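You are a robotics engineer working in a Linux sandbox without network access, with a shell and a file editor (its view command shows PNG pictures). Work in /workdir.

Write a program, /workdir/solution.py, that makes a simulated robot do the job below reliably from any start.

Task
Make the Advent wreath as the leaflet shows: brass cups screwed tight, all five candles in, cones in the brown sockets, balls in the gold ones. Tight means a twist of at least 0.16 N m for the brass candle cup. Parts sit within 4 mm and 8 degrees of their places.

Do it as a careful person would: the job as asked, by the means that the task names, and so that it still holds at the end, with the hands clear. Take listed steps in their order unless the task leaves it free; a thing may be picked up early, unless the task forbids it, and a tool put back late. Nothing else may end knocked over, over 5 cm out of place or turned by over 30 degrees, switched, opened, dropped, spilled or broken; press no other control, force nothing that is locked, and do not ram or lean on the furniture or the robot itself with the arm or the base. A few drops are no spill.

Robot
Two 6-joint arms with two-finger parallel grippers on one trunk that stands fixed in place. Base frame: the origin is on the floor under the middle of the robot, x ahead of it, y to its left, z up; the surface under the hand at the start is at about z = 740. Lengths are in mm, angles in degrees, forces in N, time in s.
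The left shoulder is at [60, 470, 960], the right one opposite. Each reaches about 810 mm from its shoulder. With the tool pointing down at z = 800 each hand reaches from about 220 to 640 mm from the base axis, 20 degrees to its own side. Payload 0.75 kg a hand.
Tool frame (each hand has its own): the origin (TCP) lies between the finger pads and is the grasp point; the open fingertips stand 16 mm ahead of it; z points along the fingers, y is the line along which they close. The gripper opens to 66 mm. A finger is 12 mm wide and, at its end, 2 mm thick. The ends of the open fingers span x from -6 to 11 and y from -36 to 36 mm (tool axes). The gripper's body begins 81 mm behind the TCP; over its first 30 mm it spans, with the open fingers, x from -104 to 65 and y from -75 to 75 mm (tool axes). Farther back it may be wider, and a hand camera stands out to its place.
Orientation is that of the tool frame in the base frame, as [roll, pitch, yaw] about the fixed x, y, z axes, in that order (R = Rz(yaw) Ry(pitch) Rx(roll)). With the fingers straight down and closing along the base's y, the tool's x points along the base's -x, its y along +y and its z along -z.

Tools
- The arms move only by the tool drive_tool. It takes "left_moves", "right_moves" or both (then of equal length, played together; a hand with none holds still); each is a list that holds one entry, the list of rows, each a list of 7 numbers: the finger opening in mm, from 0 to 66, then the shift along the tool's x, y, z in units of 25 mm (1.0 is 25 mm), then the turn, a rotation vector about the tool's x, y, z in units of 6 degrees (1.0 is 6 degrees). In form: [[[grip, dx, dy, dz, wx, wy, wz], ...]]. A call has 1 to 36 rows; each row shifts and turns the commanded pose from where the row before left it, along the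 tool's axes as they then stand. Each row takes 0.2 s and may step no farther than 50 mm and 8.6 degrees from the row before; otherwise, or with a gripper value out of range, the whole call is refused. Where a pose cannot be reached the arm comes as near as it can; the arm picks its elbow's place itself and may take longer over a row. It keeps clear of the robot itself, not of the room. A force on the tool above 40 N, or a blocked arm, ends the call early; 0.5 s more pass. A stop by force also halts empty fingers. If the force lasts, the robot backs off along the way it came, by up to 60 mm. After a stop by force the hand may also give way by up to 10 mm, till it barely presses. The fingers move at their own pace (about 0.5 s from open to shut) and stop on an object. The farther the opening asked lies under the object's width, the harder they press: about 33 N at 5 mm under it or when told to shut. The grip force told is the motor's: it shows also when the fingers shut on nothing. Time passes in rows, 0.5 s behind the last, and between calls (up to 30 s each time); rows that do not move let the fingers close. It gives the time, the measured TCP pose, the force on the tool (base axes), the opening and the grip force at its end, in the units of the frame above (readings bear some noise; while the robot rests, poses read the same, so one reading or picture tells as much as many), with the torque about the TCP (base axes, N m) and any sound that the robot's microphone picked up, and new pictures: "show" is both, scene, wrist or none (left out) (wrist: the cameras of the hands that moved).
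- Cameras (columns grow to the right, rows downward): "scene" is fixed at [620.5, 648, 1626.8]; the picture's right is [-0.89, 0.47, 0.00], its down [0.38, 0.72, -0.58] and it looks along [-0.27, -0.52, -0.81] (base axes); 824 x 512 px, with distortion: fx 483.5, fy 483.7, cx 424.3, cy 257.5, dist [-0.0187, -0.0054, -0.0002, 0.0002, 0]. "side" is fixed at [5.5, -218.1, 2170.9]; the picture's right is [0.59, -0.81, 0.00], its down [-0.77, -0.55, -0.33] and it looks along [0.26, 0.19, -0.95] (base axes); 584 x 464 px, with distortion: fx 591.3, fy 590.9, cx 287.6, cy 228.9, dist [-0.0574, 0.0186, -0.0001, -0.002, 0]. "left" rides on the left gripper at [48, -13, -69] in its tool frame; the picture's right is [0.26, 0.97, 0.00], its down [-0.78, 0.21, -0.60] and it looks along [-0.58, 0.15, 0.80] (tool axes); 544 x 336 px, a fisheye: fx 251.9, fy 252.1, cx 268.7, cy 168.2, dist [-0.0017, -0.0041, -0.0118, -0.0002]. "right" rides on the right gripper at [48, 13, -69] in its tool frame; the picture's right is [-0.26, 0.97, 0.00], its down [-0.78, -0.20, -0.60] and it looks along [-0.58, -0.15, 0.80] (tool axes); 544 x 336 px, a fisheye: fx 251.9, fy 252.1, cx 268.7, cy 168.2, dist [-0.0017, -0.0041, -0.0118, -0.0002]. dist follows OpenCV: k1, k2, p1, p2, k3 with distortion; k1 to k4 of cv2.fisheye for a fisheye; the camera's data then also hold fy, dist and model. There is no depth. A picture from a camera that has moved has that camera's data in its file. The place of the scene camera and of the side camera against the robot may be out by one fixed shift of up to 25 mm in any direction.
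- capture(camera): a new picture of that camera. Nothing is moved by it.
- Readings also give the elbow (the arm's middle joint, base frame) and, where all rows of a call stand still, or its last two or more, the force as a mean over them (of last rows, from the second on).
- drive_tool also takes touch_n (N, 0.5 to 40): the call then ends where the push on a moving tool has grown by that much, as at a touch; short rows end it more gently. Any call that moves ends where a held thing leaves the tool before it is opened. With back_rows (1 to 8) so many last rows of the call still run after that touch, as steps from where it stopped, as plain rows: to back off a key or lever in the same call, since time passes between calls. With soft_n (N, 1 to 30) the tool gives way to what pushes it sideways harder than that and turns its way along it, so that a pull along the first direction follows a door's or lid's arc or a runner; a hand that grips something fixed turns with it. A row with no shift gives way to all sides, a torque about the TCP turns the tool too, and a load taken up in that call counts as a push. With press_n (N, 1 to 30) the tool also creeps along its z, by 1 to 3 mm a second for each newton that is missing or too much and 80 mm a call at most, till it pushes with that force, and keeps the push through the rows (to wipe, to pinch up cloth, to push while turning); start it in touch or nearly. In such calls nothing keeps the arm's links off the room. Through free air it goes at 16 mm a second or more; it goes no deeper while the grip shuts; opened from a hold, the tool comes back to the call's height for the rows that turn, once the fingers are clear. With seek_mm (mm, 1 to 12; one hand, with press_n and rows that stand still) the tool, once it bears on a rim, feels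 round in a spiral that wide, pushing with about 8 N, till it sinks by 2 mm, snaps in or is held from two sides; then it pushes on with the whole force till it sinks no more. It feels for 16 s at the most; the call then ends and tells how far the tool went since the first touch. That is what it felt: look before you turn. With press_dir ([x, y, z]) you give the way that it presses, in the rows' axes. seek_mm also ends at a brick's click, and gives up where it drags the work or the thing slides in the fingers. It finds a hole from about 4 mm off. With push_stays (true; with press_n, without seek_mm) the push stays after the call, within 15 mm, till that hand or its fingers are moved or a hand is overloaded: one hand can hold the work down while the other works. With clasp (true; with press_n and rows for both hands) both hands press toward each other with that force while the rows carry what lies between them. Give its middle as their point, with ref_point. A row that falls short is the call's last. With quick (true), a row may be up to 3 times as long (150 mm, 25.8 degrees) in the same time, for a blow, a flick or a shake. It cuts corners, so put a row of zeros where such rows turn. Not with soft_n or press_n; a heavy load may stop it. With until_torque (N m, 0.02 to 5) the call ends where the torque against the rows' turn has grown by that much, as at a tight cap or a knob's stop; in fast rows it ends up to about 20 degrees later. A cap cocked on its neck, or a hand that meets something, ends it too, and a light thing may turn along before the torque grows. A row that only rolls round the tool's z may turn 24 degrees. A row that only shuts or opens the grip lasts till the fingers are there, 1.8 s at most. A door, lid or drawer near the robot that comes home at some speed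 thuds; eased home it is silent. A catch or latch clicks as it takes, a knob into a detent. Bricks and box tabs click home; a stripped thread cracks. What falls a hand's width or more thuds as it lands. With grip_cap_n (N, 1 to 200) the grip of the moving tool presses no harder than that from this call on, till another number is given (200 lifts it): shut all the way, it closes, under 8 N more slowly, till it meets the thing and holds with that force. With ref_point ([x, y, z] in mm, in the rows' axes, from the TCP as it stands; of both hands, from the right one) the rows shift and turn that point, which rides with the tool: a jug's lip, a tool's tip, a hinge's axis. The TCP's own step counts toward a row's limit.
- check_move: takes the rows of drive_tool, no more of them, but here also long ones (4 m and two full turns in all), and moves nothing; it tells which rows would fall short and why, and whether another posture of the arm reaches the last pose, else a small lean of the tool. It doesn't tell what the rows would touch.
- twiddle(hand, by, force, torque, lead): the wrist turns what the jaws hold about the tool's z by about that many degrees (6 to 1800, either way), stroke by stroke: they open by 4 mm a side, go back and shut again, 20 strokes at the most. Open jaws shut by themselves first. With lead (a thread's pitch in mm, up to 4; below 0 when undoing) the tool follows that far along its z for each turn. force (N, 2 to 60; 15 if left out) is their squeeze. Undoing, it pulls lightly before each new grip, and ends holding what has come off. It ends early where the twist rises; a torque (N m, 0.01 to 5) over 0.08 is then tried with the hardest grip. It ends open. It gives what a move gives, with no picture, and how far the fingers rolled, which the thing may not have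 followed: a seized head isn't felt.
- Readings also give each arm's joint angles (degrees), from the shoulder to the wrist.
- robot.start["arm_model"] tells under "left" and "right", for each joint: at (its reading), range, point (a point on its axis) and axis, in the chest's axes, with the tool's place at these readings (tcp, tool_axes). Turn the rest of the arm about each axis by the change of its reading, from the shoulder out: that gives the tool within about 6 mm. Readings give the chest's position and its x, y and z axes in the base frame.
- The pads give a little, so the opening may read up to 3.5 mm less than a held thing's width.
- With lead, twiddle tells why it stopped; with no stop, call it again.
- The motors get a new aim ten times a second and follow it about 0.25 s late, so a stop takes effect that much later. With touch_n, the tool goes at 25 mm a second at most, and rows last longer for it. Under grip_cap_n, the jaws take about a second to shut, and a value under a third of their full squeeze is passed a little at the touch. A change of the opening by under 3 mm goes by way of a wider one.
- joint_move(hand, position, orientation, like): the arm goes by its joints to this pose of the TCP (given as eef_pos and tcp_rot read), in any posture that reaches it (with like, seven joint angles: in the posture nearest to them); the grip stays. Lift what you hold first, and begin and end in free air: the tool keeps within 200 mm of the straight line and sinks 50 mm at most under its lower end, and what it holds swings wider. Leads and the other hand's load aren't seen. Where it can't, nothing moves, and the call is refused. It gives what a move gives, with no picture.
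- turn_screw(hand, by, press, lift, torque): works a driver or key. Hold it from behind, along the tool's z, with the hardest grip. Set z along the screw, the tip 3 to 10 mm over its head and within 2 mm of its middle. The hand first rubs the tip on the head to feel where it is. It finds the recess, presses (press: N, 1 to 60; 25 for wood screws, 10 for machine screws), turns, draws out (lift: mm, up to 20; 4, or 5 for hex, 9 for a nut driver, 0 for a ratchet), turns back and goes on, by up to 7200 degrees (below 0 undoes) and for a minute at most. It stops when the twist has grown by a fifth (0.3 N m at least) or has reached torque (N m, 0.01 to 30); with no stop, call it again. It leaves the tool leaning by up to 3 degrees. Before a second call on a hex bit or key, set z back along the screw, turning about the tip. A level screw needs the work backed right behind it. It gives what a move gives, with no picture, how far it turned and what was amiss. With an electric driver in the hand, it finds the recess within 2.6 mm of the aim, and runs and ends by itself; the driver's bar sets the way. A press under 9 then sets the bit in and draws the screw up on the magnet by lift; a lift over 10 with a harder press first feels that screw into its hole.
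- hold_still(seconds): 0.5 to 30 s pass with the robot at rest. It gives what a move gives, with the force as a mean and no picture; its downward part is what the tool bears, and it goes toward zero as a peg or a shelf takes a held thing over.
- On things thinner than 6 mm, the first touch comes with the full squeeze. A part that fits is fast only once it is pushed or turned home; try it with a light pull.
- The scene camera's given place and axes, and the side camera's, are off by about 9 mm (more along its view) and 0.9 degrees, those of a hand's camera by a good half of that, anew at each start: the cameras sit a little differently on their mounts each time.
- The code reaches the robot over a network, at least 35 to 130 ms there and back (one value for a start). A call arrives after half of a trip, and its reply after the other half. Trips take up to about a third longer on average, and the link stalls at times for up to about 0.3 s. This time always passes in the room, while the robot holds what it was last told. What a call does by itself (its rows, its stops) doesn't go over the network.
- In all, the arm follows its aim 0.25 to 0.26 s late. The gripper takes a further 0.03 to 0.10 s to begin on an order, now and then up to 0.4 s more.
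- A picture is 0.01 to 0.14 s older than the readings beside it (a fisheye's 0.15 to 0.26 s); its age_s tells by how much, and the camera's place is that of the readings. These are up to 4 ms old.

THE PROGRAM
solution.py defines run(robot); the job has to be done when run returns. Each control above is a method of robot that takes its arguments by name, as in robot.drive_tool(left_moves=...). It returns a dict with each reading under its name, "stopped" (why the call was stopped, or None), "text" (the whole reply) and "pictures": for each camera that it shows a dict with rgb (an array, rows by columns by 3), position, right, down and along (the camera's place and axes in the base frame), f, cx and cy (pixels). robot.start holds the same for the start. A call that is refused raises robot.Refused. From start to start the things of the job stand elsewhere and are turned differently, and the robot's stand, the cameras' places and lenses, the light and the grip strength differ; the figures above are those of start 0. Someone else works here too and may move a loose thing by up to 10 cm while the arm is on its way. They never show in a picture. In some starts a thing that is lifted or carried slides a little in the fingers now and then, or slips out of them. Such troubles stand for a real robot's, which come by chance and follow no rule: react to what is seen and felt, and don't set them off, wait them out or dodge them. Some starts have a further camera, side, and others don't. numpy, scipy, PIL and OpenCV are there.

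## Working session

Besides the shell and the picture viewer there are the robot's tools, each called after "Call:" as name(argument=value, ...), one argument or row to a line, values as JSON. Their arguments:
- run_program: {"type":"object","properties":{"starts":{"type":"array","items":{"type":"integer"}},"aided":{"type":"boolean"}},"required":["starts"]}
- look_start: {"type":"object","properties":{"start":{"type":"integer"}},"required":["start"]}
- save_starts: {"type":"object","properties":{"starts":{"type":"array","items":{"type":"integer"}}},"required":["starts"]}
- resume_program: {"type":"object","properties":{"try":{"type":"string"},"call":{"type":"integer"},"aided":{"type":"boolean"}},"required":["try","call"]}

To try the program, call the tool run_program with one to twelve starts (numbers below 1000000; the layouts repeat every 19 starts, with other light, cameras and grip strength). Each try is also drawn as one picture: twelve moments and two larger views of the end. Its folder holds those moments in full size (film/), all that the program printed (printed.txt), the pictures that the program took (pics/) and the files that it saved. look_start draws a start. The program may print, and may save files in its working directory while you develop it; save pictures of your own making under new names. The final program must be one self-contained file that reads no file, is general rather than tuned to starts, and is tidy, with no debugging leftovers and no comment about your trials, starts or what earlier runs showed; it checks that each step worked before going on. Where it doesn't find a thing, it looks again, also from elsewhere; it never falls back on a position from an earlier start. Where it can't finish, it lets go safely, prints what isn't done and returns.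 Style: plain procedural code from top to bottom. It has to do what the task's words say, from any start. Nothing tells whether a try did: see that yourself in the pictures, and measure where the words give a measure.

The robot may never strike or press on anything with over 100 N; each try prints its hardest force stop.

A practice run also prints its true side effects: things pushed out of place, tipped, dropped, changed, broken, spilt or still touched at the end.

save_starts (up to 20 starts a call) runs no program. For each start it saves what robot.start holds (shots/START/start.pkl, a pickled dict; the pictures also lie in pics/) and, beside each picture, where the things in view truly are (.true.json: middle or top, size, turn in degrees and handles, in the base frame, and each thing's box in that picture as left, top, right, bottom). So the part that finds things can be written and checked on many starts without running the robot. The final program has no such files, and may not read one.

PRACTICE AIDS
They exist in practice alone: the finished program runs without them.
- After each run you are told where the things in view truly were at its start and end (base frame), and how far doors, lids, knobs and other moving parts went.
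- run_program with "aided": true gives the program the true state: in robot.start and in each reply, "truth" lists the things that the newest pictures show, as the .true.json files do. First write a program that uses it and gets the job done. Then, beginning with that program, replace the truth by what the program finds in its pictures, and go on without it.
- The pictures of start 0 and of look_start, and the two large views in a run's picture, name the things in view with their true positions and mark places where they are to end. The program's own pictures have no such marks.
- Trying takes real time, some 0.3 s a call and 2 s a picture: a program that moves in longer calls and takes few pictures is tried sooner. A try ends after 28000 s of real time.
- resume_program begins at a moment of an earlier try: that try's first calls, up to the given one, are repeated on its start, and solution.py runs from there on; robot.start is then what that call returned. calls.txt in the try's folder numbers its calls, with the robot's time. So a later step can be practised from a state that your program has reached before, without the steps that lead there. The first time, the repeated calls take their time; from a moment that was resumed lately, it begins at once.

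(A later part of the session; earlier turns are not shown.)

```bash
cd /workdir/dev; cat p7_skills.py
```

```text
# ---------------------------------------------------------------- picking up and putting in

# Sideways offsets (mm) for one try after another at a hole that the part does not enter.
SEARCH = [(0, 0), (0, 0), (-1, 0), (1, 0), (0, 1), (0, -1), (0, 0), (-1.5, 1), (-1.5, -1), (1.5, 1), (1.5, -1), (-2.5, 0)]


def locate(hand, thing, off_by):
    """Look at a part from close by and correct its pose."""
    view = look(hand)
    found = fit_resting([with_depth(view, thing)], thing, off_by)
    DEBUG(hand, 'locate', thing['kind'], view, found, thing['p'], found['axis'])
    if found["share"] < 0.45 or found["count"] < 20:
        raise Trouble("a %s is not where it was thought to be" % thing["kind"])
    thing.update(p=found["p"], axis=found["axis"])


def measure_held(hand, view, fresh=False):
    """See how the part lies in the fingers; unless the grip is fresh, only a clear slide changes that."""
    held, (p, R) = ARM[hand]["held"], view["tool"]
    thing, axes = held_part(hand, view["tool"]), np.kron(np.eye(2), R)
    fits = []
    for slide, swing in ((1.5, 3.0) if fresh else (0.1, 0.15), (7.0, 10.0)):
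        lean = swing if held["kind"] in PICKS else min(swing, 1.0)
        prior = axes @ doubt([slide, min(slide, 1.0), slide], [lean, swing, lean]) @ axes.T
        fits.append(fit_part([view], thing, prior, max(2.0, 1.3 * slide)))
    found = fits[fits[1]["count"] > 1.15 * fits[0]["count"] + 5]
    before = held["p"]
    if fresh or found is fits[1]:
        held.update(p=R.T @ (found["p"] - p), axis=R.T @ found["axis"])
    DEBUG(hand, 'held', held['kind'], view, found, [f['count'] for f in fits], 'SLID' * (found is fits[1]), before, held['p'], held['axis'], ARM[hand]['width'])
    if ARM[hand]["width"] < GRIP[held["kind"]][2] / 4:
        ARM[hand]["held"] = None
        raise Trouble("a part slipped out of the %s hand" % hand)


def reach_to(hand, thing, R):
    """Bring the open fingers round a part, aiming by the hand's camera."""
    travel(hand, hover_point(thing, R), R, opening(thing["kind"]))
    locate(hand, thing, 7)
    if np.linalg.norm(hover_point(thing, R) - ARM[hand]["p"]) > 5:
        move(hand, hover_point(thing, R), R, step=15)
    move(hand, grip_point(thing, R) - 3 * R[:, 2], R, step=15)
    locate(hand, thing, 2.5)
    if np.linalg.norm(grip_point(thing, R) - ARM[hand]["p"]) > 14:
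        raise Trouble("the fingers did not get round a %s" % thing["kind"])
    settle(hand, np.zeros(3), grip_point(thing, R), across=1.2, height=2.0)


def pick_up(hand, thing, angle):
    arm, kind = ARM[hand], thing["kind"]
    height, _, width = GRIP[kind]
    park(OTHER[hand])
    DEBUG('pick', hand, kind, thing['p'], thing['place'], angle)
    reach_to(hand, thing, choose_grasp(hand, thing, angle, thing)[1])
    p, R = here(hand)
    drive(hand, [arm["q"]], 0, rest=3)
    DEBUG('   gripped', arm['width'], arm['squeeze'])
    if abs(arm["width"] - width) > 6:
        raise Trouble("the fingers did not close well on a %s" % kind)
    axis = unit(R.T @ thing["axis"] * [1, kind in PICKS, 1])
    middle = R.T @ (thing["p"] + height * thing["axis"] - p) * [1, 0, 1]
    arm["held"] = {"kind": kind, "p": middle - height * axis, "axis": axis, "angle": angle, "from": (p, R)}
    forget(thing)
    move(hand, p + 45 * UP, R, step=12)
    measure_held(hand, look(hand), fresh=True)


def upright(hand, foot, R):
    """The tool pose near this attitude that holds the part upright with its foot at this point."""
    held = ARM[hand]["held"]
    for _ in range(2):
        R = from_vector(np.cross(R @ held["axis"], UP)) @ R
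    return foot - R @ held["p"], R


def see_ring(view, off_by=4.0):
    """Fit the ring in this picture; returns its pose as this posture of the arm sees it."""
    found = fit([with_depth(view)], ring_edges, *WORLD["ring"], doubt([off_by, off_by, 1.5], [0.4, 0.4, off_by / 3]),
                (3 * off_by, 8, 5, 3))
    DEBUG(view['hand'], 'ring', view, found, np.degrees(to_vector(found['R'])))
    if found["share"] < 0.5 or found["count"] < 25:
        return None
    set_ring(found["p"], found["R"])
    return found["p"], found["R"]


def look_for_ring(hand):
    """Find the ring again from high above."""
    centre = WORLD["ring"][0]
    yaw = bearing(hand, centre)
    reach = min(np.linalg.norm((centre - shoulder(hand))[:2]) - 130, 470)
    travel(hand, np.r_[(shoulder(hand) + reach * radial(np.radians(yaw)))[:2], 1020], pointing(yaw, -8))
    find_ring([look(hand)])


def aim_at(hand, place):
    """Look at the held part and the ring; returns the middle of the place's mouth, or None."""
    view = look(hand)
    measure_held(hand, view)
    ring = see_ring(view)
    if ring:
        return ring[0] + ring[1] @ (MOUTH[ARM[hand]["held"]["kind"]] * UP + (0 if place == CENTRE else PLACES[place]))


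def line_up(hand, place):
    """Bring the held part upright just above a place; returns the tool's attitude."""
    held = ARM[hand]["held"]
    for _ in range(3):
        seating = choose_seating(hand, held["kind"], place, held["angle"])
        if seating is None:
            break
        travel(hand, *upright(hand, spot(place, MOUTH[held["kind"]] + 30), seating[1]))
        mouth = aim_at(hand, place)
        if mouth is not None:
            move(hand, *upright(hand, mouth + 8 * UP, seating[1]), step=10)
            return seating[1]
        look_for_ring(hand)
    raise Trouble("the %s could not be lined up with its place" % held["kind"])


def lower(hand, mouth, depth):
    """Lower the held part in short steps till it meets something; returns how deep it got."""
    foot, reached = ARM[hand]["held"]["p"], -3.0
    while reached < depth + 4:
        aim = reached + 8
        nudge(hand, foot, mouth - aim * UP, step=3)
        reached = mouth[2] - tip_at(hand, foot)[2]
        DEBUG('   lower', aim, tip_at(hand, foot) - mouth, ARM[hand]['wrench'][:3], ARM[hand]['width'], SOUNDS())
        if reached < aim - 2.5:
            break
    return reached


def let_go(hand, thing):
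    """Open the fingers and draw back from a part."""
    arm = ARM[hand]
    arm["held"] = None
    WORLD["things"].append(thing)
    drive(hand, [arm["q"]], rest=1)
    set_grip(hand, opening(thing["kind"]) - 4)
    p, R = here(hand)
    move(hand, p + hover_point(thing, R) - grip_point(thing, R), R, step=15)


def put_in(hand, place, for_good):
    """Set the held part into a place, push it home if it is to stay there, and check that it sits."""
    held = ARM[hand]["held"]
    kind = held["kind"]
    depth = 5.5 if kind == "cup" else MOUTH[kind] - SEAT[kind]
    DEBUG('place', hand, kind, place, for_good)
    for k, offset in enumerate(SEARCH):
        if k % 6 == 0:
            R = line_up(hand, place)
        mouth = aim_at(hand, place)
        if mouth is None:
            R = line_up(hand, place)
            continue
        if np.linalg.norm(np.cross(ARM[hand]["R"] @ held["axis"], UP)) > np.radians(3):
            move(hand, *upright(hand, mouth + 6 * UP, R), step=10)
        mouth = mouth + rot_z(ARM[hand]["q"][0]) @ [*offset, 0]
        settle(hand, held["p"], mouth + 3 * UP, across=0.7)
        reached = lower(hand, mouth, depth)
        DEBUG('try', kind, k, reached)
        if reached > 0.6 * depth:
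            break
        nudge(hand, held["p"], mouth + 5 * UP)
    else:
        raise Trouble("the %s did not go into its place" % kind)
    if for_good and kind != "cup":
        for push in (5, 8):
            nudge(hand, held["p"], mouth - (reached + push) * UP, step=3)
            DEBUG('   push', push, tip_at(hand, held["p"]) - mouth, ARM[hand]['wrench'][:3], ARM[hand]['width'], SOUNDS())
        measure_held(hand, look(hand))
    thing = new_part(kind, spot(place, SEAT[kind] + 3 * (kind == "cup")), place=place)
    let_go(hand, thing)
    view = look(hand)
    see_ring(view)
    found = fit_resting([with_depth(view, thing)], thing, 2.5)
    off, lean = found["p"] - spot(place, SEAT[kind]), np.degrees(np.arccos(found["axis"][2]))
    DEBUG('placed', kind, view, found, off, lean, TRUTH(thing['p']))
    if found["share"] < 0.35 or np.linalg.norm(off) > 8 or lean > 8:
        raise Trouble("the %s does not sit right" % kind)
    thing["home"] = for_good and kind != "cup"


def free_hand(hand):
    """After trouble: put what the hand holds back where it was taken, open the fingers and rise."""
    arm = ARM[hand]
    if arm["held"]:
        p, R = arm["held"]["from"]
        move(hand, arm["p"] + 20 * UP, arm["R"], step=10)
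        travel(hand, p + 45 * UP, R)
        move(hand, p, R, step=8)
        let_go(hand, held_part(hand))
    elif not parked(hand):
        drive(hand, [arm["q"]], max(arm["grip"], arm["width"] + 14), rest=1)
        follow(hand, upward(hand, arm["q"], arm["p"][2] + 70)[1:])
    anchor(hand)


# ---------------------------------------------------------------- screwing the cups tight

SCREWER = "right"
# The twist to reach (N m), with room above the 0.16 asked, and the least that counts.
TWIST_AIM, TWIST_LEAST = 0.23, 0.18
ROLLS = np.arange(-160, 161, 10)


def free_sweep(point, ignore=None):
    """The longest range (degrees) through which the wrist can roll above a stud at this point."""
    R = pointing(bearing(SCREWER, point))
    q, above = (joints_for(SCREWER, np.r_[point[:2], TABLE + z], R) for z in (56, 110))
    if q is None or above is None or q[2] < np.radians(36):
        return 0, 0
    clearance = clearance_gauge(SCREWER, 42, ignore)
    blocked = [-1] + [k for k, a in enumerate(ROLLS) if clearance(np.r_[q[:5], np.radians(a)]) < 8] + [len(ROLLS)]
    first, last = max(zip(blocked, blocked[1:]), key=lambda pair: pair[1] - pair[0])
    return (ROLLS[first + 1], ROLLS[last - 1]) if last - first > 2 else (0, 0)


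def turn_ring(degrees):
    """Turn the ring anticlockwise about its centre, with the fingers spread in its dish."""
    hand, arm = SCREWER, ARM[SCREWER]
    park(OTHER[hand])
    for pitch in (0, 3, 6, 9):
        R = pointing(bearing(hand, spot(CENTRE, 0)), pitch) @ rot_z(np.radians(degrees / 2))
        q = joints_for(hand, spot(CENTRE, 80), R)
        if q is not None and q[2] > np.radians(31):
            break
    travel(hand, spot(CENTRE, 75), R, 22)
    if not see_ring(look(hand)):
        raise Trouble("the ring is not where it was")
    inside = spot(CENTRE, 30 + pitch / 3)
    move(hand, inside + 2 * UP, R, step=12)
    settle(hand, np.zeros(3), inside, across=1.2)
    drive(hand, [arm["q"]], 56, rest=3)
    DEBUG('spread', arm['width'], arm['squeeze'], arm['p'] - inside)
    stopped = roll(hand, -degrees, 6)
    DEBUG('turned', degrees, arm['width'], arm['wrench'], arm['p'] - inside)
    set_grip(hand, 22)
    move(hand, arm["p"] + 60 * UP, arm["R"], step=15)
    set_ring(WORLD["ring"][0], rot_z(np.radians(degrees)) @ WORLD["ring"][1])
    if stopped or not see_ring(look(hand), 8):
        look_for_ring(hand)


def bring_round(studs):
    """One of these studs that the wrist can work on from straight above; the ring is turned if there is none."""
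    def workable(degrees):
        centre, turn = spot(CENTRE, 0), rot_z(np.radians(degrees))
        points = {k: centre + turn @ (spot(k, 0) - centre) for k in studs}
        margin = 8 * radial(np.radians(bearing(SCREWER, centre))) * bool(degrees)
        return [k for k, point in points.items()
                if np.ptp(free_sweep(point + margin, mounted("cup").get(k))) >= (220 if degrees else 160)]

    if not workable(0):
        turn_ring(max(range(-180, 181, 15), key=lambda degrees: (len(workable(degrees)), -abs(degrees))))
    if not workable(0):
        raise Trouble("no stud is within reach")
    return workable(0)[0]


def tighten(hand, idle):
    """Turn on in small steps while pressing down; returns the twist reached beyond the wrist's own friction."""
    arm, twists = ARM[hand], []
    nudge(hand, np.zeros(3), arm["p"] - 2.5 * UP)
    while len(twists) < 8 and (len(twists) < 3 or np.mean(twists[-3:]) < TWIST_AIM):
        roll(hand, 2.5, 3)
        twists.append(arm["wrench"][5] - idle)
    DEBUG('   twists', np.array(twists), idle, arm['wrench'])
    return np.mean(twists[-3:])


def screw_tight(cup):
    """Turn a cup home in strokes of the wrist and measure its twist."""
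    hand, arm = SCREWER, ARM[SCREWER]
    low, high = free_sweep(cup["p"], cup)
    R = pointing(bearing(hand, cup["p"]))
    now = np.degrees(arm["q"][5]) if np.linalg.norm(arm["p"] - cup["p"]) < 150 else 0
    reach_to(hand, cup, R @ rot_z(np.radians(np.clip(now, low, high))))
    turned, idle = 0, 0.1
    while turned < 2000:
        set_grip(hand, 40)
        roll(hand, low - np.degrees(arm["q"][5]), 23)
        set_grip(hand, 0)
        if abs(arm["width"] - GRIP["cup"][2]) > 4:
            raise Trouble("the fingers did not close well on a cup")
        stopped = roll(hand, high - low - 15, 12 if turned < 500 else 9, until_torque=0.12)
        turned += max(60, np.degrees(arm["q"][5]) - low)
        DEBUG('stroke', turned, arm['p'] - cup['p'], arm['wrench'], arm['width'], stopped and stopped[:60])
        if not stopped:
            idle = np.clip(arm["wrench"][5], 0.07, 0.12)
        elif tighten(hand, idle) >= TWIST_LEAST:
            forget(cup)
            let_go(hand, cup)
            view = look(hand)
            see_ring(view, 8)
            DEBUG('tight', TRUTH(cup['p']))
            cup["home"] = True
            return
    raise Trouble("a cup does not get tight")
```

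```bash
cd /workdir/dev; cat p8_run.py p9_debug.py build.py lg ed.py
```

```text
# ---------------------------------------------------------------- the job

STEPS = ("cup", "pillar", "cone", "ball", "candle")
NAMES = {"cup": "brass cups screwed tight", "pillar": "pillar candle in the dish", "cone": "cones in the brown sockets",
         "ball": "balls in the gold sockets", "candle": "red candles in the cups"}


def unfinished(kind):
    parts = mounted(kind)
    return [k for k in BELONGS[kind] if k not in parts or not parts[k]["home"]]


def carry(route, for_good=True):
    hand, thing, angle, place = route
    pick_up(hand, thing, angle)
    put_in(hand, place, for_good)


def next_cup():
    stud = bring_round(unfinished("cup"))
    if stud not in mounted("cup"):
        route = best_route([t for t in WORLD["things"] if t["kind"] == "cup" and t["place"] is None], [stud])
        if route is None:
            raise Trouble("no loose cup is within reach")
        carry(route)
    screw_tight(mounted("cup")[stud])


def next_part(kind):
    """Fill the place farthest from the loose parts; if no hand reaches both, pass a part on by way of a nearer place."""
    parts, todo = mounted(kind), unfinished(kind)
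    loose = [t for t in WORLD["things"] if t["kind"] == kind and t["place"] is None]
    waiting = [parts[k] for k in todo if k in parts]
    supplier = shoulder("left" if kind in PICKS else "right")
    empty = sorted((k for k in todo if k not in parts), key=lambda k: -np.linalg.norm(spot(k, 0) - supplier))
    route = best_route(waiting, empty[:1] or todo[:1]) or best_route(loose, empty[:1])
    if route:
        return carry(route)
    stages = [k for k in empty[1:] if best_route([new_part(kind, spot(k, SEAT[kind]), place=k)], empty[:1])]
    route = best_route(loose, stages)
    if route:
        return carry(route, for_good=False)
    route = best_route(loose, empty) or (best_route(list(parts.values()), empty) if loose else None)
    if route is None:
        raise Trouble("no loose %s is within reach" % kind)
    carry(route)


def turn_ring_back():
    degrees = np.degrees(to_vector(WORLD["ring at first"] @ WORLD["ring"][1].T)[2])
    if abs(degrees) > 8:
        turn_ring(degrees)


def recover(trouble):
    """Free the hands and look at everything again."""
    print("Trouble:", trouble)
    DEBUG('TROUBLE', trouble)
    for hand in SIDE:
        free_hand(hand)
    survey()


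def do_step(kind):
    """Work on one step of the leaflet till it is done, looking again after each trouble."""
    trouble = None
    for _ in range(24):
        try:
            if trouble:
                recover(trouble)
                trouble = None
            if not unfinished(kind):
                if kind == "cup":
                    turn_ring_back()
                return True
            next_cup() if kind == "cup" else next_part(kind)
        except Trouble as error:
            trouble = error
            WORLD["troubles"] += 1
            if WORLD["troubles"] > 6:
                break
    print("Giving up:", trouble)
    return False


def run(robot):
    begin(robot)
    try:
        calibrate()
        WORLD.update({"ring at first": WORLD["ring"][1], "wall": WORLD["ring"][0][1] - WALL_FROM_RING, "troubles": 0})
        survey()
        for kind in STEPS:
            if not do_step(kind):
                break
        for hand in SIDE:
            free_hand(hand)
            park(hand)
    except Trouble as trouble:
        print("Trouble:", trouble)
    DEBUG('END')
    for kind in STEPS:
        if unfinished(kind):
            print("Not done: %s (%d missing)" % (NAMES[kind], len(unfinished(kind))))

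# ---------------------------------------------------------------- debugging (not in the final program)
import pickle as _pickle, os as _os, time as _time
np.set_printoptions(suppress=True, linewidth=220, precision=2)
_N = [0]
_LOG = [None]
def DEBUG(*args):
    import copy
    if _LOG[0] is None: _LOG[0] = open('debug.txt', 'a', buffering=1)
    out = []; view = None; fits = []
    for a in args:
        if isinstance(a, dict) and 'image' in a: view = a
        elif isinstance(a, dict) and 'good' in a:
            fits.append(a); out.append('[n%d s%.2f p%s sp%s]' % (a['count'], a['share'], a['p'].round(1), a['spread'][:3].round(1)))
        elif isinstance(a, (float, np.floating)): out.append('%.2f' % a)
        else: out.append(str(a))
    tag = ''
    if view is not None:
        if 'id' not in view:
            _N[0] += 1; view['id'] = _N[0]
        _os.makedirs('dbg', exist_ok=True)
        keep = {k: v for k, v in view.items() if k not in ('maps', 'free', 'depth', 'image')}
        keep['png'] = cv2.imencode('.png', view['image'].astype(np.uint8))[1]
        keep['fits'] = view['fits'] = view.get('fits', []) + [{k: f[k] for k in ('uv', 'good', 'p', 'R')} for f in fits]
        keep['ARM'] = copy.deepcopy(ARM); keep['WORLD'] = copy.deepcopy({k: v for k, v in WORLD.items() if k != 'robot'})
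        keep['text'] = ' '.join(out)[:60]
        _pickle.dump(keep, open('dbg/%03d.pkl' % view['id'], 'wb')); tag = '#%d' % view['id']
    rb = WORLD.get('robot')
    _LOG[0].write('c%d t%.0f %s %s\n' % (getattr(rb, 'n', 0), getattr(rb, 't', 0), tag, ' '.join(out)))

class Spy:
    def __init__(self, robot):
        self.robot = robot; self.start = robot.start; self.Refused = robot.Refused; self.n = 0; self.t = 0; self.truth = robot.start.get('truth')
        self.f = open('replies.txt', 'a', buffering=1); self.raw = open('raw.pkl', 'ab')
    def __getattr__(self, name):
        fn = getattr(self.robot, name)
        def call(**k):
            r = fn(**k); self.n += 1; self.t = r.get('t', self.t); self.last = r
            if r.get('truth'): self.truth = r['truth']
            if name != 'capture':
                _pickle.dump((self.n, name, k, {a: b for a, b in r.items() if a not in ('pictures', 'truth')}, {h: ARM[h].get('command') for h in ARM}), self.raw); self.raw.flush()
            hand = k.get('hand') or ('left' if 'left_moves' in k else 'right')
            extra = [l for l in r['text'].split('\n') if not l.startswith(('t:', 'left_', 'right_', 'chest', 'taken')) and 'joints allow' not in l]
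            if name != 'capture':
                self.f.write('c%d t%.1f %s %s %s pos%s F%s T%s g%s/%s %s %s\n' % (self.n, self.t, name, hand, {a: (len(b[0]) if a.endswith('moves') else b) for a, b in k.items() if a != 'hand'},
                    r.get(hand + '_eef_pos'), r.get(hand + '_ft_force'), r.get(hand + '_wrist_torque'), r.get(hand + '_grip_width'), r.get(hand + '_gripper_force'), r.get('stopped') or '', extra or ''))
            return r
        return call

def SOUNDS():
    return [l for l in WORLD['robot'].last['text'].split('\n') if 'sound' in l or 'heard' in l or 'click' in l] or ''
def TRUTH(p, r=25):
    return [(t['name'][:6], t['centre'], t['yaw'], t['tilt'], t['foot_top_z']) for t in WORLD['robot'].truth or [] if np.linalg.norm((np.array(t['centre']) - p)[:2]) < r or 'ring' in t['name']]
import sys,glob,os
os.chdir('/workdir/dev')
src=''.join(open(f).read() for f in sorted(glob.glob('p[1-9]_*.py')))
open('core.py','w').write(src)
if len(sys.argv)>1: src+="\n"+open("xlib.py").read()+"\n"+open(sys.argv[1]).read()
else: src=src.replace('def run(robot):','def _run(robot):')+'\ndef run(robot):\n    _run(Spy(robot))\n'
open('/workdir/solution.py','w').write(src)
import symtable,builtins
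top=symtable.symtable(src,'solution.py','exec'); known={s.get_name() for s in top.get_symbols() if s.is_assigned() or s.is_imported() or s.is_namespace()}|set(dir(builtins)); used=set()
def walk(t):
    for s in t.get_symbols():
        if s.is_global() and s.is_referenced():
            used.add(s.get_name())
            if s.get_name() not in known: print('UNDEFINED',s.get_name(),'in',t.get_name())
    for c in t.get_children(): walk(c)
walk(top)
un=[n for n in known-set(dir(builtins))-used if n!='run']
if un: print('unused',un)
#!/bin/bash
# lg RUN [pattern to exclude]
f=$(ls -d /workdir/runs/$1* | head -1)/debug.txt
grep -v -E -e ' cal |survey|seated\?|follow|  part |   miss' ${2:+-e "$2"} $f | sed -E 's/np.float64//g; s/ +/ /g; s/\[ /[/g' | cut -c1-${3:-220}
def sub(f,a,b):
    s=open(f).read(); assert s.count(a)==1,(f,a,s.count(a)); open(f,'w').write(s.replace(a,b))
def cut(f,a,b,new):
    s=open(f).read(); i=s.index(a); j=s.index(b,i+1) if b else len(s); open(f,'w').write(s[:i]+new+s[j:])
```

View /workdir/start0/pics/000_scene.png

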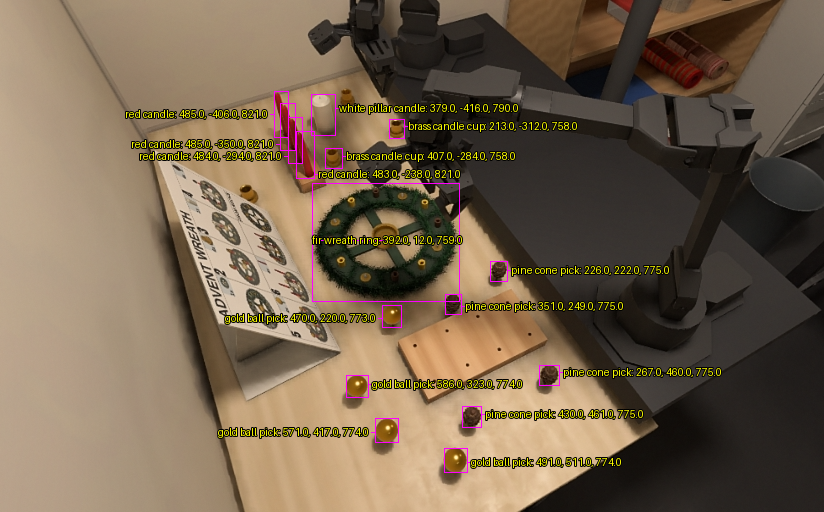

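```bash
cd /workdir/dev; ./lg 013_start3 'ring |held |locate' 170 | sed -n 1,130p; cat k1.py
```

```text
c97 t120 leaflet [666. -20. 740.] -3.00 71.57
c97 t120 box rack [505. -360. 740.] 93.00 0.43
c97 t120 box block [405. 275. 740.] 0.00 0.51
c97 t120 routes 10 [(15.6, 'right', 0, 5), (15.0, 'right', 0, 5)]
c97 t120 pick right cup [346.95 -438.58 739.96] None 0
c109 t152 gripped 27.60 23.10
c112 t154 place right cup 5 True
c120 t164 lower 5.00 [0.87 1.15 -1.79] [0.5 -0.6 1.9] 27.60 
c120 t164 try cup 0 1.79
c128 t171 lower 5.00 [-0.11 0.36 -5.18] [-2.8 -5.7 0.7] 27.50 
c129 t172 lower 13.18 [0.27 0.62 -5.29] [-5.7 -11.4 9.8] 27.50 
c129 t172 try cup 1 5.29
c134 t176 #37 placed cup [n103 s0.92 p[343.2 17.8 765.2] sp[0.3 0.2 0.8]] [0.24 0.35 3.15] 0.37 [('fir wr', [426.0, -68.0, 759.0], -91.0, 0, [740.0, 778.0]), ('brass ', [
c148 t199 stroke 304.68 [-0.57 -2.36 33.27] [-2.6 -3.9 3.6 0.03 0.04 0.08] 27.80 None
c152 t214 stroke 609.53 [-1.47 -2.54 31.46] [-0.4 -2.2 0.3 0. 0.04 0.1 ] 27.70 None
c156 t230 stroke 914.30 [-1.96 -2.54 30.55] [-1.7 -4.9 -0.5 0.07 0.04 0.09] 28.00 None
c160 t243 stroke 1087.66 [-1.46 -2.32 30.57] [-1.7 -2. 0.1 0.1 -0.05 -0.27] 27.10 stopped in row 20 (right hand): the torque grew by the amoun
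c165 t247 twists [0.13 0.2 0.23 0.27] 0.09 [1.8 2.1 -1.5 -0.09 0.01 0.36]
c170 t251 tight [('fir wr', [426.0, -69.0, 759.0], -91.0, 0, [740.0, 778.0]), ('brass ', [342.0, 20.0, 780.0], 56.0, 0, [762.0, 798.0])]
c170 t251 routes 7 [(15.0, 'right', 0, 8), (14.9, 'right', 12, 8)]
c170 t251 pick right cup [415.6 -364.52 739.85] None 0
c182 t266 gripped 27.40 23.20
c185 t268 place right cup 8 True
c196 t280 lower 5.00 [2.6 4.23 1.04] [-0.7 -0.3 1.1] 27.40 
c196 t280 try cup 0 -1.04
c205 t288 lower 5.00 [3.12 2.83 -0.1 ] [-0.8 -1.5 3.3] 27.40 
c205 t288 try cup 1 0.10
c213 t295 lower 5.00 [2.88 4.12 1.56] [0.1 1. 0.9] 27.40 
c213 t295 try cup 2 -1.56
c222 t304 lower 5.00 [2.08 3.46 0.44] [0.4 -0.2 2.1] 27.40 
c222 t304 try cup 3 -0.44
c230 t311 lower 5.00 [2.18 2.44 -0.39] [-2. -0.6 1.6] 27.40 
c230 t311 try cup 4 0.39
c238 t318 lower 5.00 [2.02 2.69 -0.02] [-1.4 -1.4 3.5] 27.40 
c238 t318 try cup 5 0.02
c250 t329 lower 5.00 [1.73 2.18 -0.29] [-0.7 -2.5 4.8] 27.40 
c250 t329 try cup 6 0.29
c257 t335 lower 5.00 [1.75 0.8 -0.91] [-1.4 -2.8 5.5] 27.40 
c257 t335 try cup 7 0.91
c265 t342 lower 5.00 [0.58 1.38 -3.16] [-2.2 -1.5 0.8] 27.40 
c266 t343 lower 11.16 [0.7 1.17 -3.96] [-5.6 -5.1 10.8] 27.40 
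c266 t343 try cup 8 3.96
c271 t347 #55 placed cup [n71 s0.68 p[339.6 -155.6 762.6] sp[0.4 0.4 1.1]] [0.73 0.01 0.58] 0.24 [('fir wr', [426.0, -68.0, 759.0], -91.0, 0, [740.0, 778.0]), ('brass ', 
c283 t367 stroke 303.50 [1.07 1.39 33.94] [-0.1 0.4 -0.2 -0.01 -0.18 0.1 ] 27.40 None
c287 t381 stroke 608.18 [1.69 0.49 33.04] [0.5 0.8 -2.9 0.12 -0.22 0.09] 27.20 None
c291 t398 stroke 912.84 [1.29 0.18 32.52] [-0.6 -0.2 0.1 -0.01 -0.2 0.07] 27.40 None
c295 t408 stroke 1079.18 [2.07 -0.01 32.34] [1. 1.7 1.4 -0.21 -0.04 -0.31] 27.30 stopped in row 20 (right hand): the torque grew by the amoun
c299 t412 twists [0.21 0.24 0.29] 0.07 [-2.2 -3. 4.4 0.12 -0.06 0.36]
c304 t416 tight [('fir wr', [427.0, -69.0, 759.0], -91.0, 0, [740.0, 778.0]), ('brass ', [339.0, -153.0, 780.0], -129.0, 0, [762.0, 798.0])]
c304 t416 routes 4 [(14.4, 'right', 0, 11), (12.6, 'right', 12, 11)]
c304 t416 pick right cup [256.99 -330.14 739.66] None 0
c312 t426 gripped 27.40 23.40
c315 t428 place right cup 11 True
c332 t452 lower 5.00 [1.33 -0.81 0.51] [-6.7 -4.8 5.5] 27.40 
c332 t452 try cup 0 -0.51
c346 t464 lower 5.00 [3.22 -0.44 1.35] [-3.7 -3. 4.5] 27.40 
c346 t464 try cup 2 -1.35
c354 t470 lower 5.00 [2.75 1.14 1.43] [-7.1 -5.3 3.5] 27.40 
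c354 t470 try cup 3 -1.43
c363 t478 lower 5.00 [1.6 0.28 1.06] [-3.4 -2.4 4.9] 27.40 
c363 t478 try cup 4 -1.06
c381 t493 lower 5.00 [1.64 -0.02 0.75] [-3.7 -3.2 5.1] 27.40 
c381 t493 try cup 6 -0.75
c394 t504 lower 5.00 [0.65 0.11 -3.3 ] [-6.2 -6.2 2. ] 27.50 
c395 t505 lower 11.30 [1. 0.25 -3.4 ] [-3.1 -3.7 9.3] 27.50 
c395 t505 try cup 8 3.40
c400 t510 #77 placed cup [n70 s0.67 p[514.3 -155.5 763.1] sp[0.5 0.3 1.5]] [0.14 0.63 1.14] 1.41 [('fir wr', [428.0, -68.0, 759.0], -91.0, 0, [740.0, 778.0])]
c412 t527 stroke 234.55 [-0.97 0.37 31.81] [-1.4 -2.4 -0.1 0.03 -0.04 0.09] 27.80 None
c416 t539 stroke 469.11 [-1.27 1.48 31.51] [0.3 0. 0.8 -0.04 0.04 0.11] 27.30 None
c420 t552 stroke 704.18 [-0.72 -2.33 29.72] [1.2 -0.5 2.1 -0.03 0. 0.13] 27.90 None
c424 t566 stroke 938.65 [-3.13 1.57 29.49] [0.9 0.4 -0.2 -0.01 0.11 0.06] 27.60 None
c428 t575 stroke 1067.78 [-2.66 -0.05 29.02] [-0.9 -1.3 0.3 0.04 -0.04 -0.22] 28.40 stopped in row 16 (right hand): the torque grew by the amoun
c437 t582 twists [0.2 0.19 0.18 0.16 0.07 0.1 0.17 0.21] 0.07 [-4.4 -3.8 -1.3 0.13 0.1 0.28]
c441 t588 stroke 1127.78 [3.15 -0.02 27.92] [5.7 4.1 -0.8 -0.04 -0.02 -0.28] 25.80 stopped in row 3 (right hand): the torque grew by the amount
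c448 t594 twists [-0.03 0.11 0.16 0.21 0.25 0.3 ] 0.07 [1.9 -1.7 0.7 0.2 0.05 0.37]
c453 t598 tight [('fir wr', [424.0, -68.0, 759.0], -92.0, 0, [740.0, 778.0])]
c462 t613 spread 33.20 0.10 [-2.31 -3.56 -1.27]
c463 t614 turned 0 33.20 [6.5 7.5 -1.4 0.08 0.12 -0.08] [-2.12 -3.57 -1.36]
c467 t618 TROUBLE no stud is within reach
c509 t665 leaflet [666. -20. 740.] -3.00 54.87
c509 t665 box rack [500. -360. 740.] 93.00 0.42
c509 t665 box block [400. 280. 740.] 0.00 0.46
c515 t696 spread 40.00 0.10 [0.5 0.41 0.06]
c516 t696 turned 0 40.00 [-1. -1.4 -0.1 0.03 -0.08 -0.05] [0.5 0.41 0.06]
c520 t700 TROUBLE no stud is within reach
c562 t754 leaflet [666. -20. 740.] -3.00 83.78
c562 t754 box rack [505. -355. 740.] 87.00 0.46
c562 t754 box block [405. 275. 740.] 0.00 0.52
c568 t787 spread 40.00 0.00 [0.46 -0.01 0.86]
c569 t788 turned 0 40.00 [0. -0.1 -2.7 0.01 -0.19 -0.02] [0.46 -0.01 0.86]
c573 t791 TROUBLE no stud is within reach
c615 t840 leaflet [666. -20. 740.] -3.00 71.70
c615 t840 box rack [500. -360. 740.] 87.00 0.44
c615 t840 box block [405. 275. 740.] 0.00 0.51
c622 t882 spread 38.40 0.10 [0.98 0.26 -0.86]
c623 t882 turned 0 38.60 [-0.6 -1.6 -2.6 -0.05 -0.23 0.01] [0.98 0.26 -0.75]
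c627 t886 TROUBLE no stud is within reach
c669 t933 leaflet [666. -20. 740.] -3.00 55.50
c669 t933 box rack [500. -360. 740.] 93.00 0.43
c669 t933 box block [400. 280. 740.] 0.00 0.47
c677 t975 spread 40.40 0.10 [0.79 0.12 1.58]
c678 t976 turned 0 40.40 [-4.1 -4. -2.5 0.03 -0.15 -0.03] [0.81 0.13 1.58]
c682 t980 TROUBLE no stud is within reach
c724 t1034 leaflet [666. -20. 740.] -3.00 82.69
c724 t1034 box rack [505. -355. 740.] 87.00 0.44
c724 t1034 box block [405. 275. 740.] 0.00 0.51
c730 t1068 spread 40.50 0.00 [0.61 -0.2 1.27]
c731 t1068 turned 0 40.40 [1. -0.9 -1.9 0.12 0.04 0.06] [0.51 -0.2 1.27]
c735 t1072 TROUBLE no stud is within reach
c777 t1121 leaflet [666. -20. 740.] -3.00 71.13
c777 t1121 box rack [505. -355. 740.] 84.00 0.44
c777 t1121 box block [405. 275. 740.] 0.00 0.50
c784 t1154 spread 38.70 0.10 [0.65 -0.01 -0.26]
c785 t1155 turned 0 38.70 [1.3 1. -0.8 -0.14 -0.05 0.03] [0.63 -0.03 -0.26]
c794 t1168 END
from dv import *
def raws(run):
    f=open(rundir(run)+'/raw.pkl','rb'); out=[]
    while True:
        try: out.append(pickle.load(f))
        except EOFError: return out
if __name__=='__main__':
  for run in ('006_start1','006_start2','006_start5'):
    R=raws(run); getview(run,1)
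    for h in SIDE:
        D=[];T=[]
        for a,b in zip(R,R[1:]):
            if a[3]['stopped']: break
            if h+'_moves' not in a[2]: continue
            note(a[3]); q=ARM[h]['q']; J=jacobian(h,q); J[:3]/=1000
            D.append(b[4][h]-q); T.append(-J.T@ARM[h]['wrench'])
        D=np.array(D);T=np.array(T)
        K=[np.polyfit(D[:,j],T[:,j],1) for j in range(6)]
        print(run,h,len(D),'K',np.array(K)[:,0].round(1),'b',np.array(K)[:,1],'res',np.array([np.std(T[:,j]-np.polyval(K[j],D[:,j])) for j in range(6)]),'sdD',np.degrees(D.std(0)),'mD',np.degrees(D.mean(0)))
```

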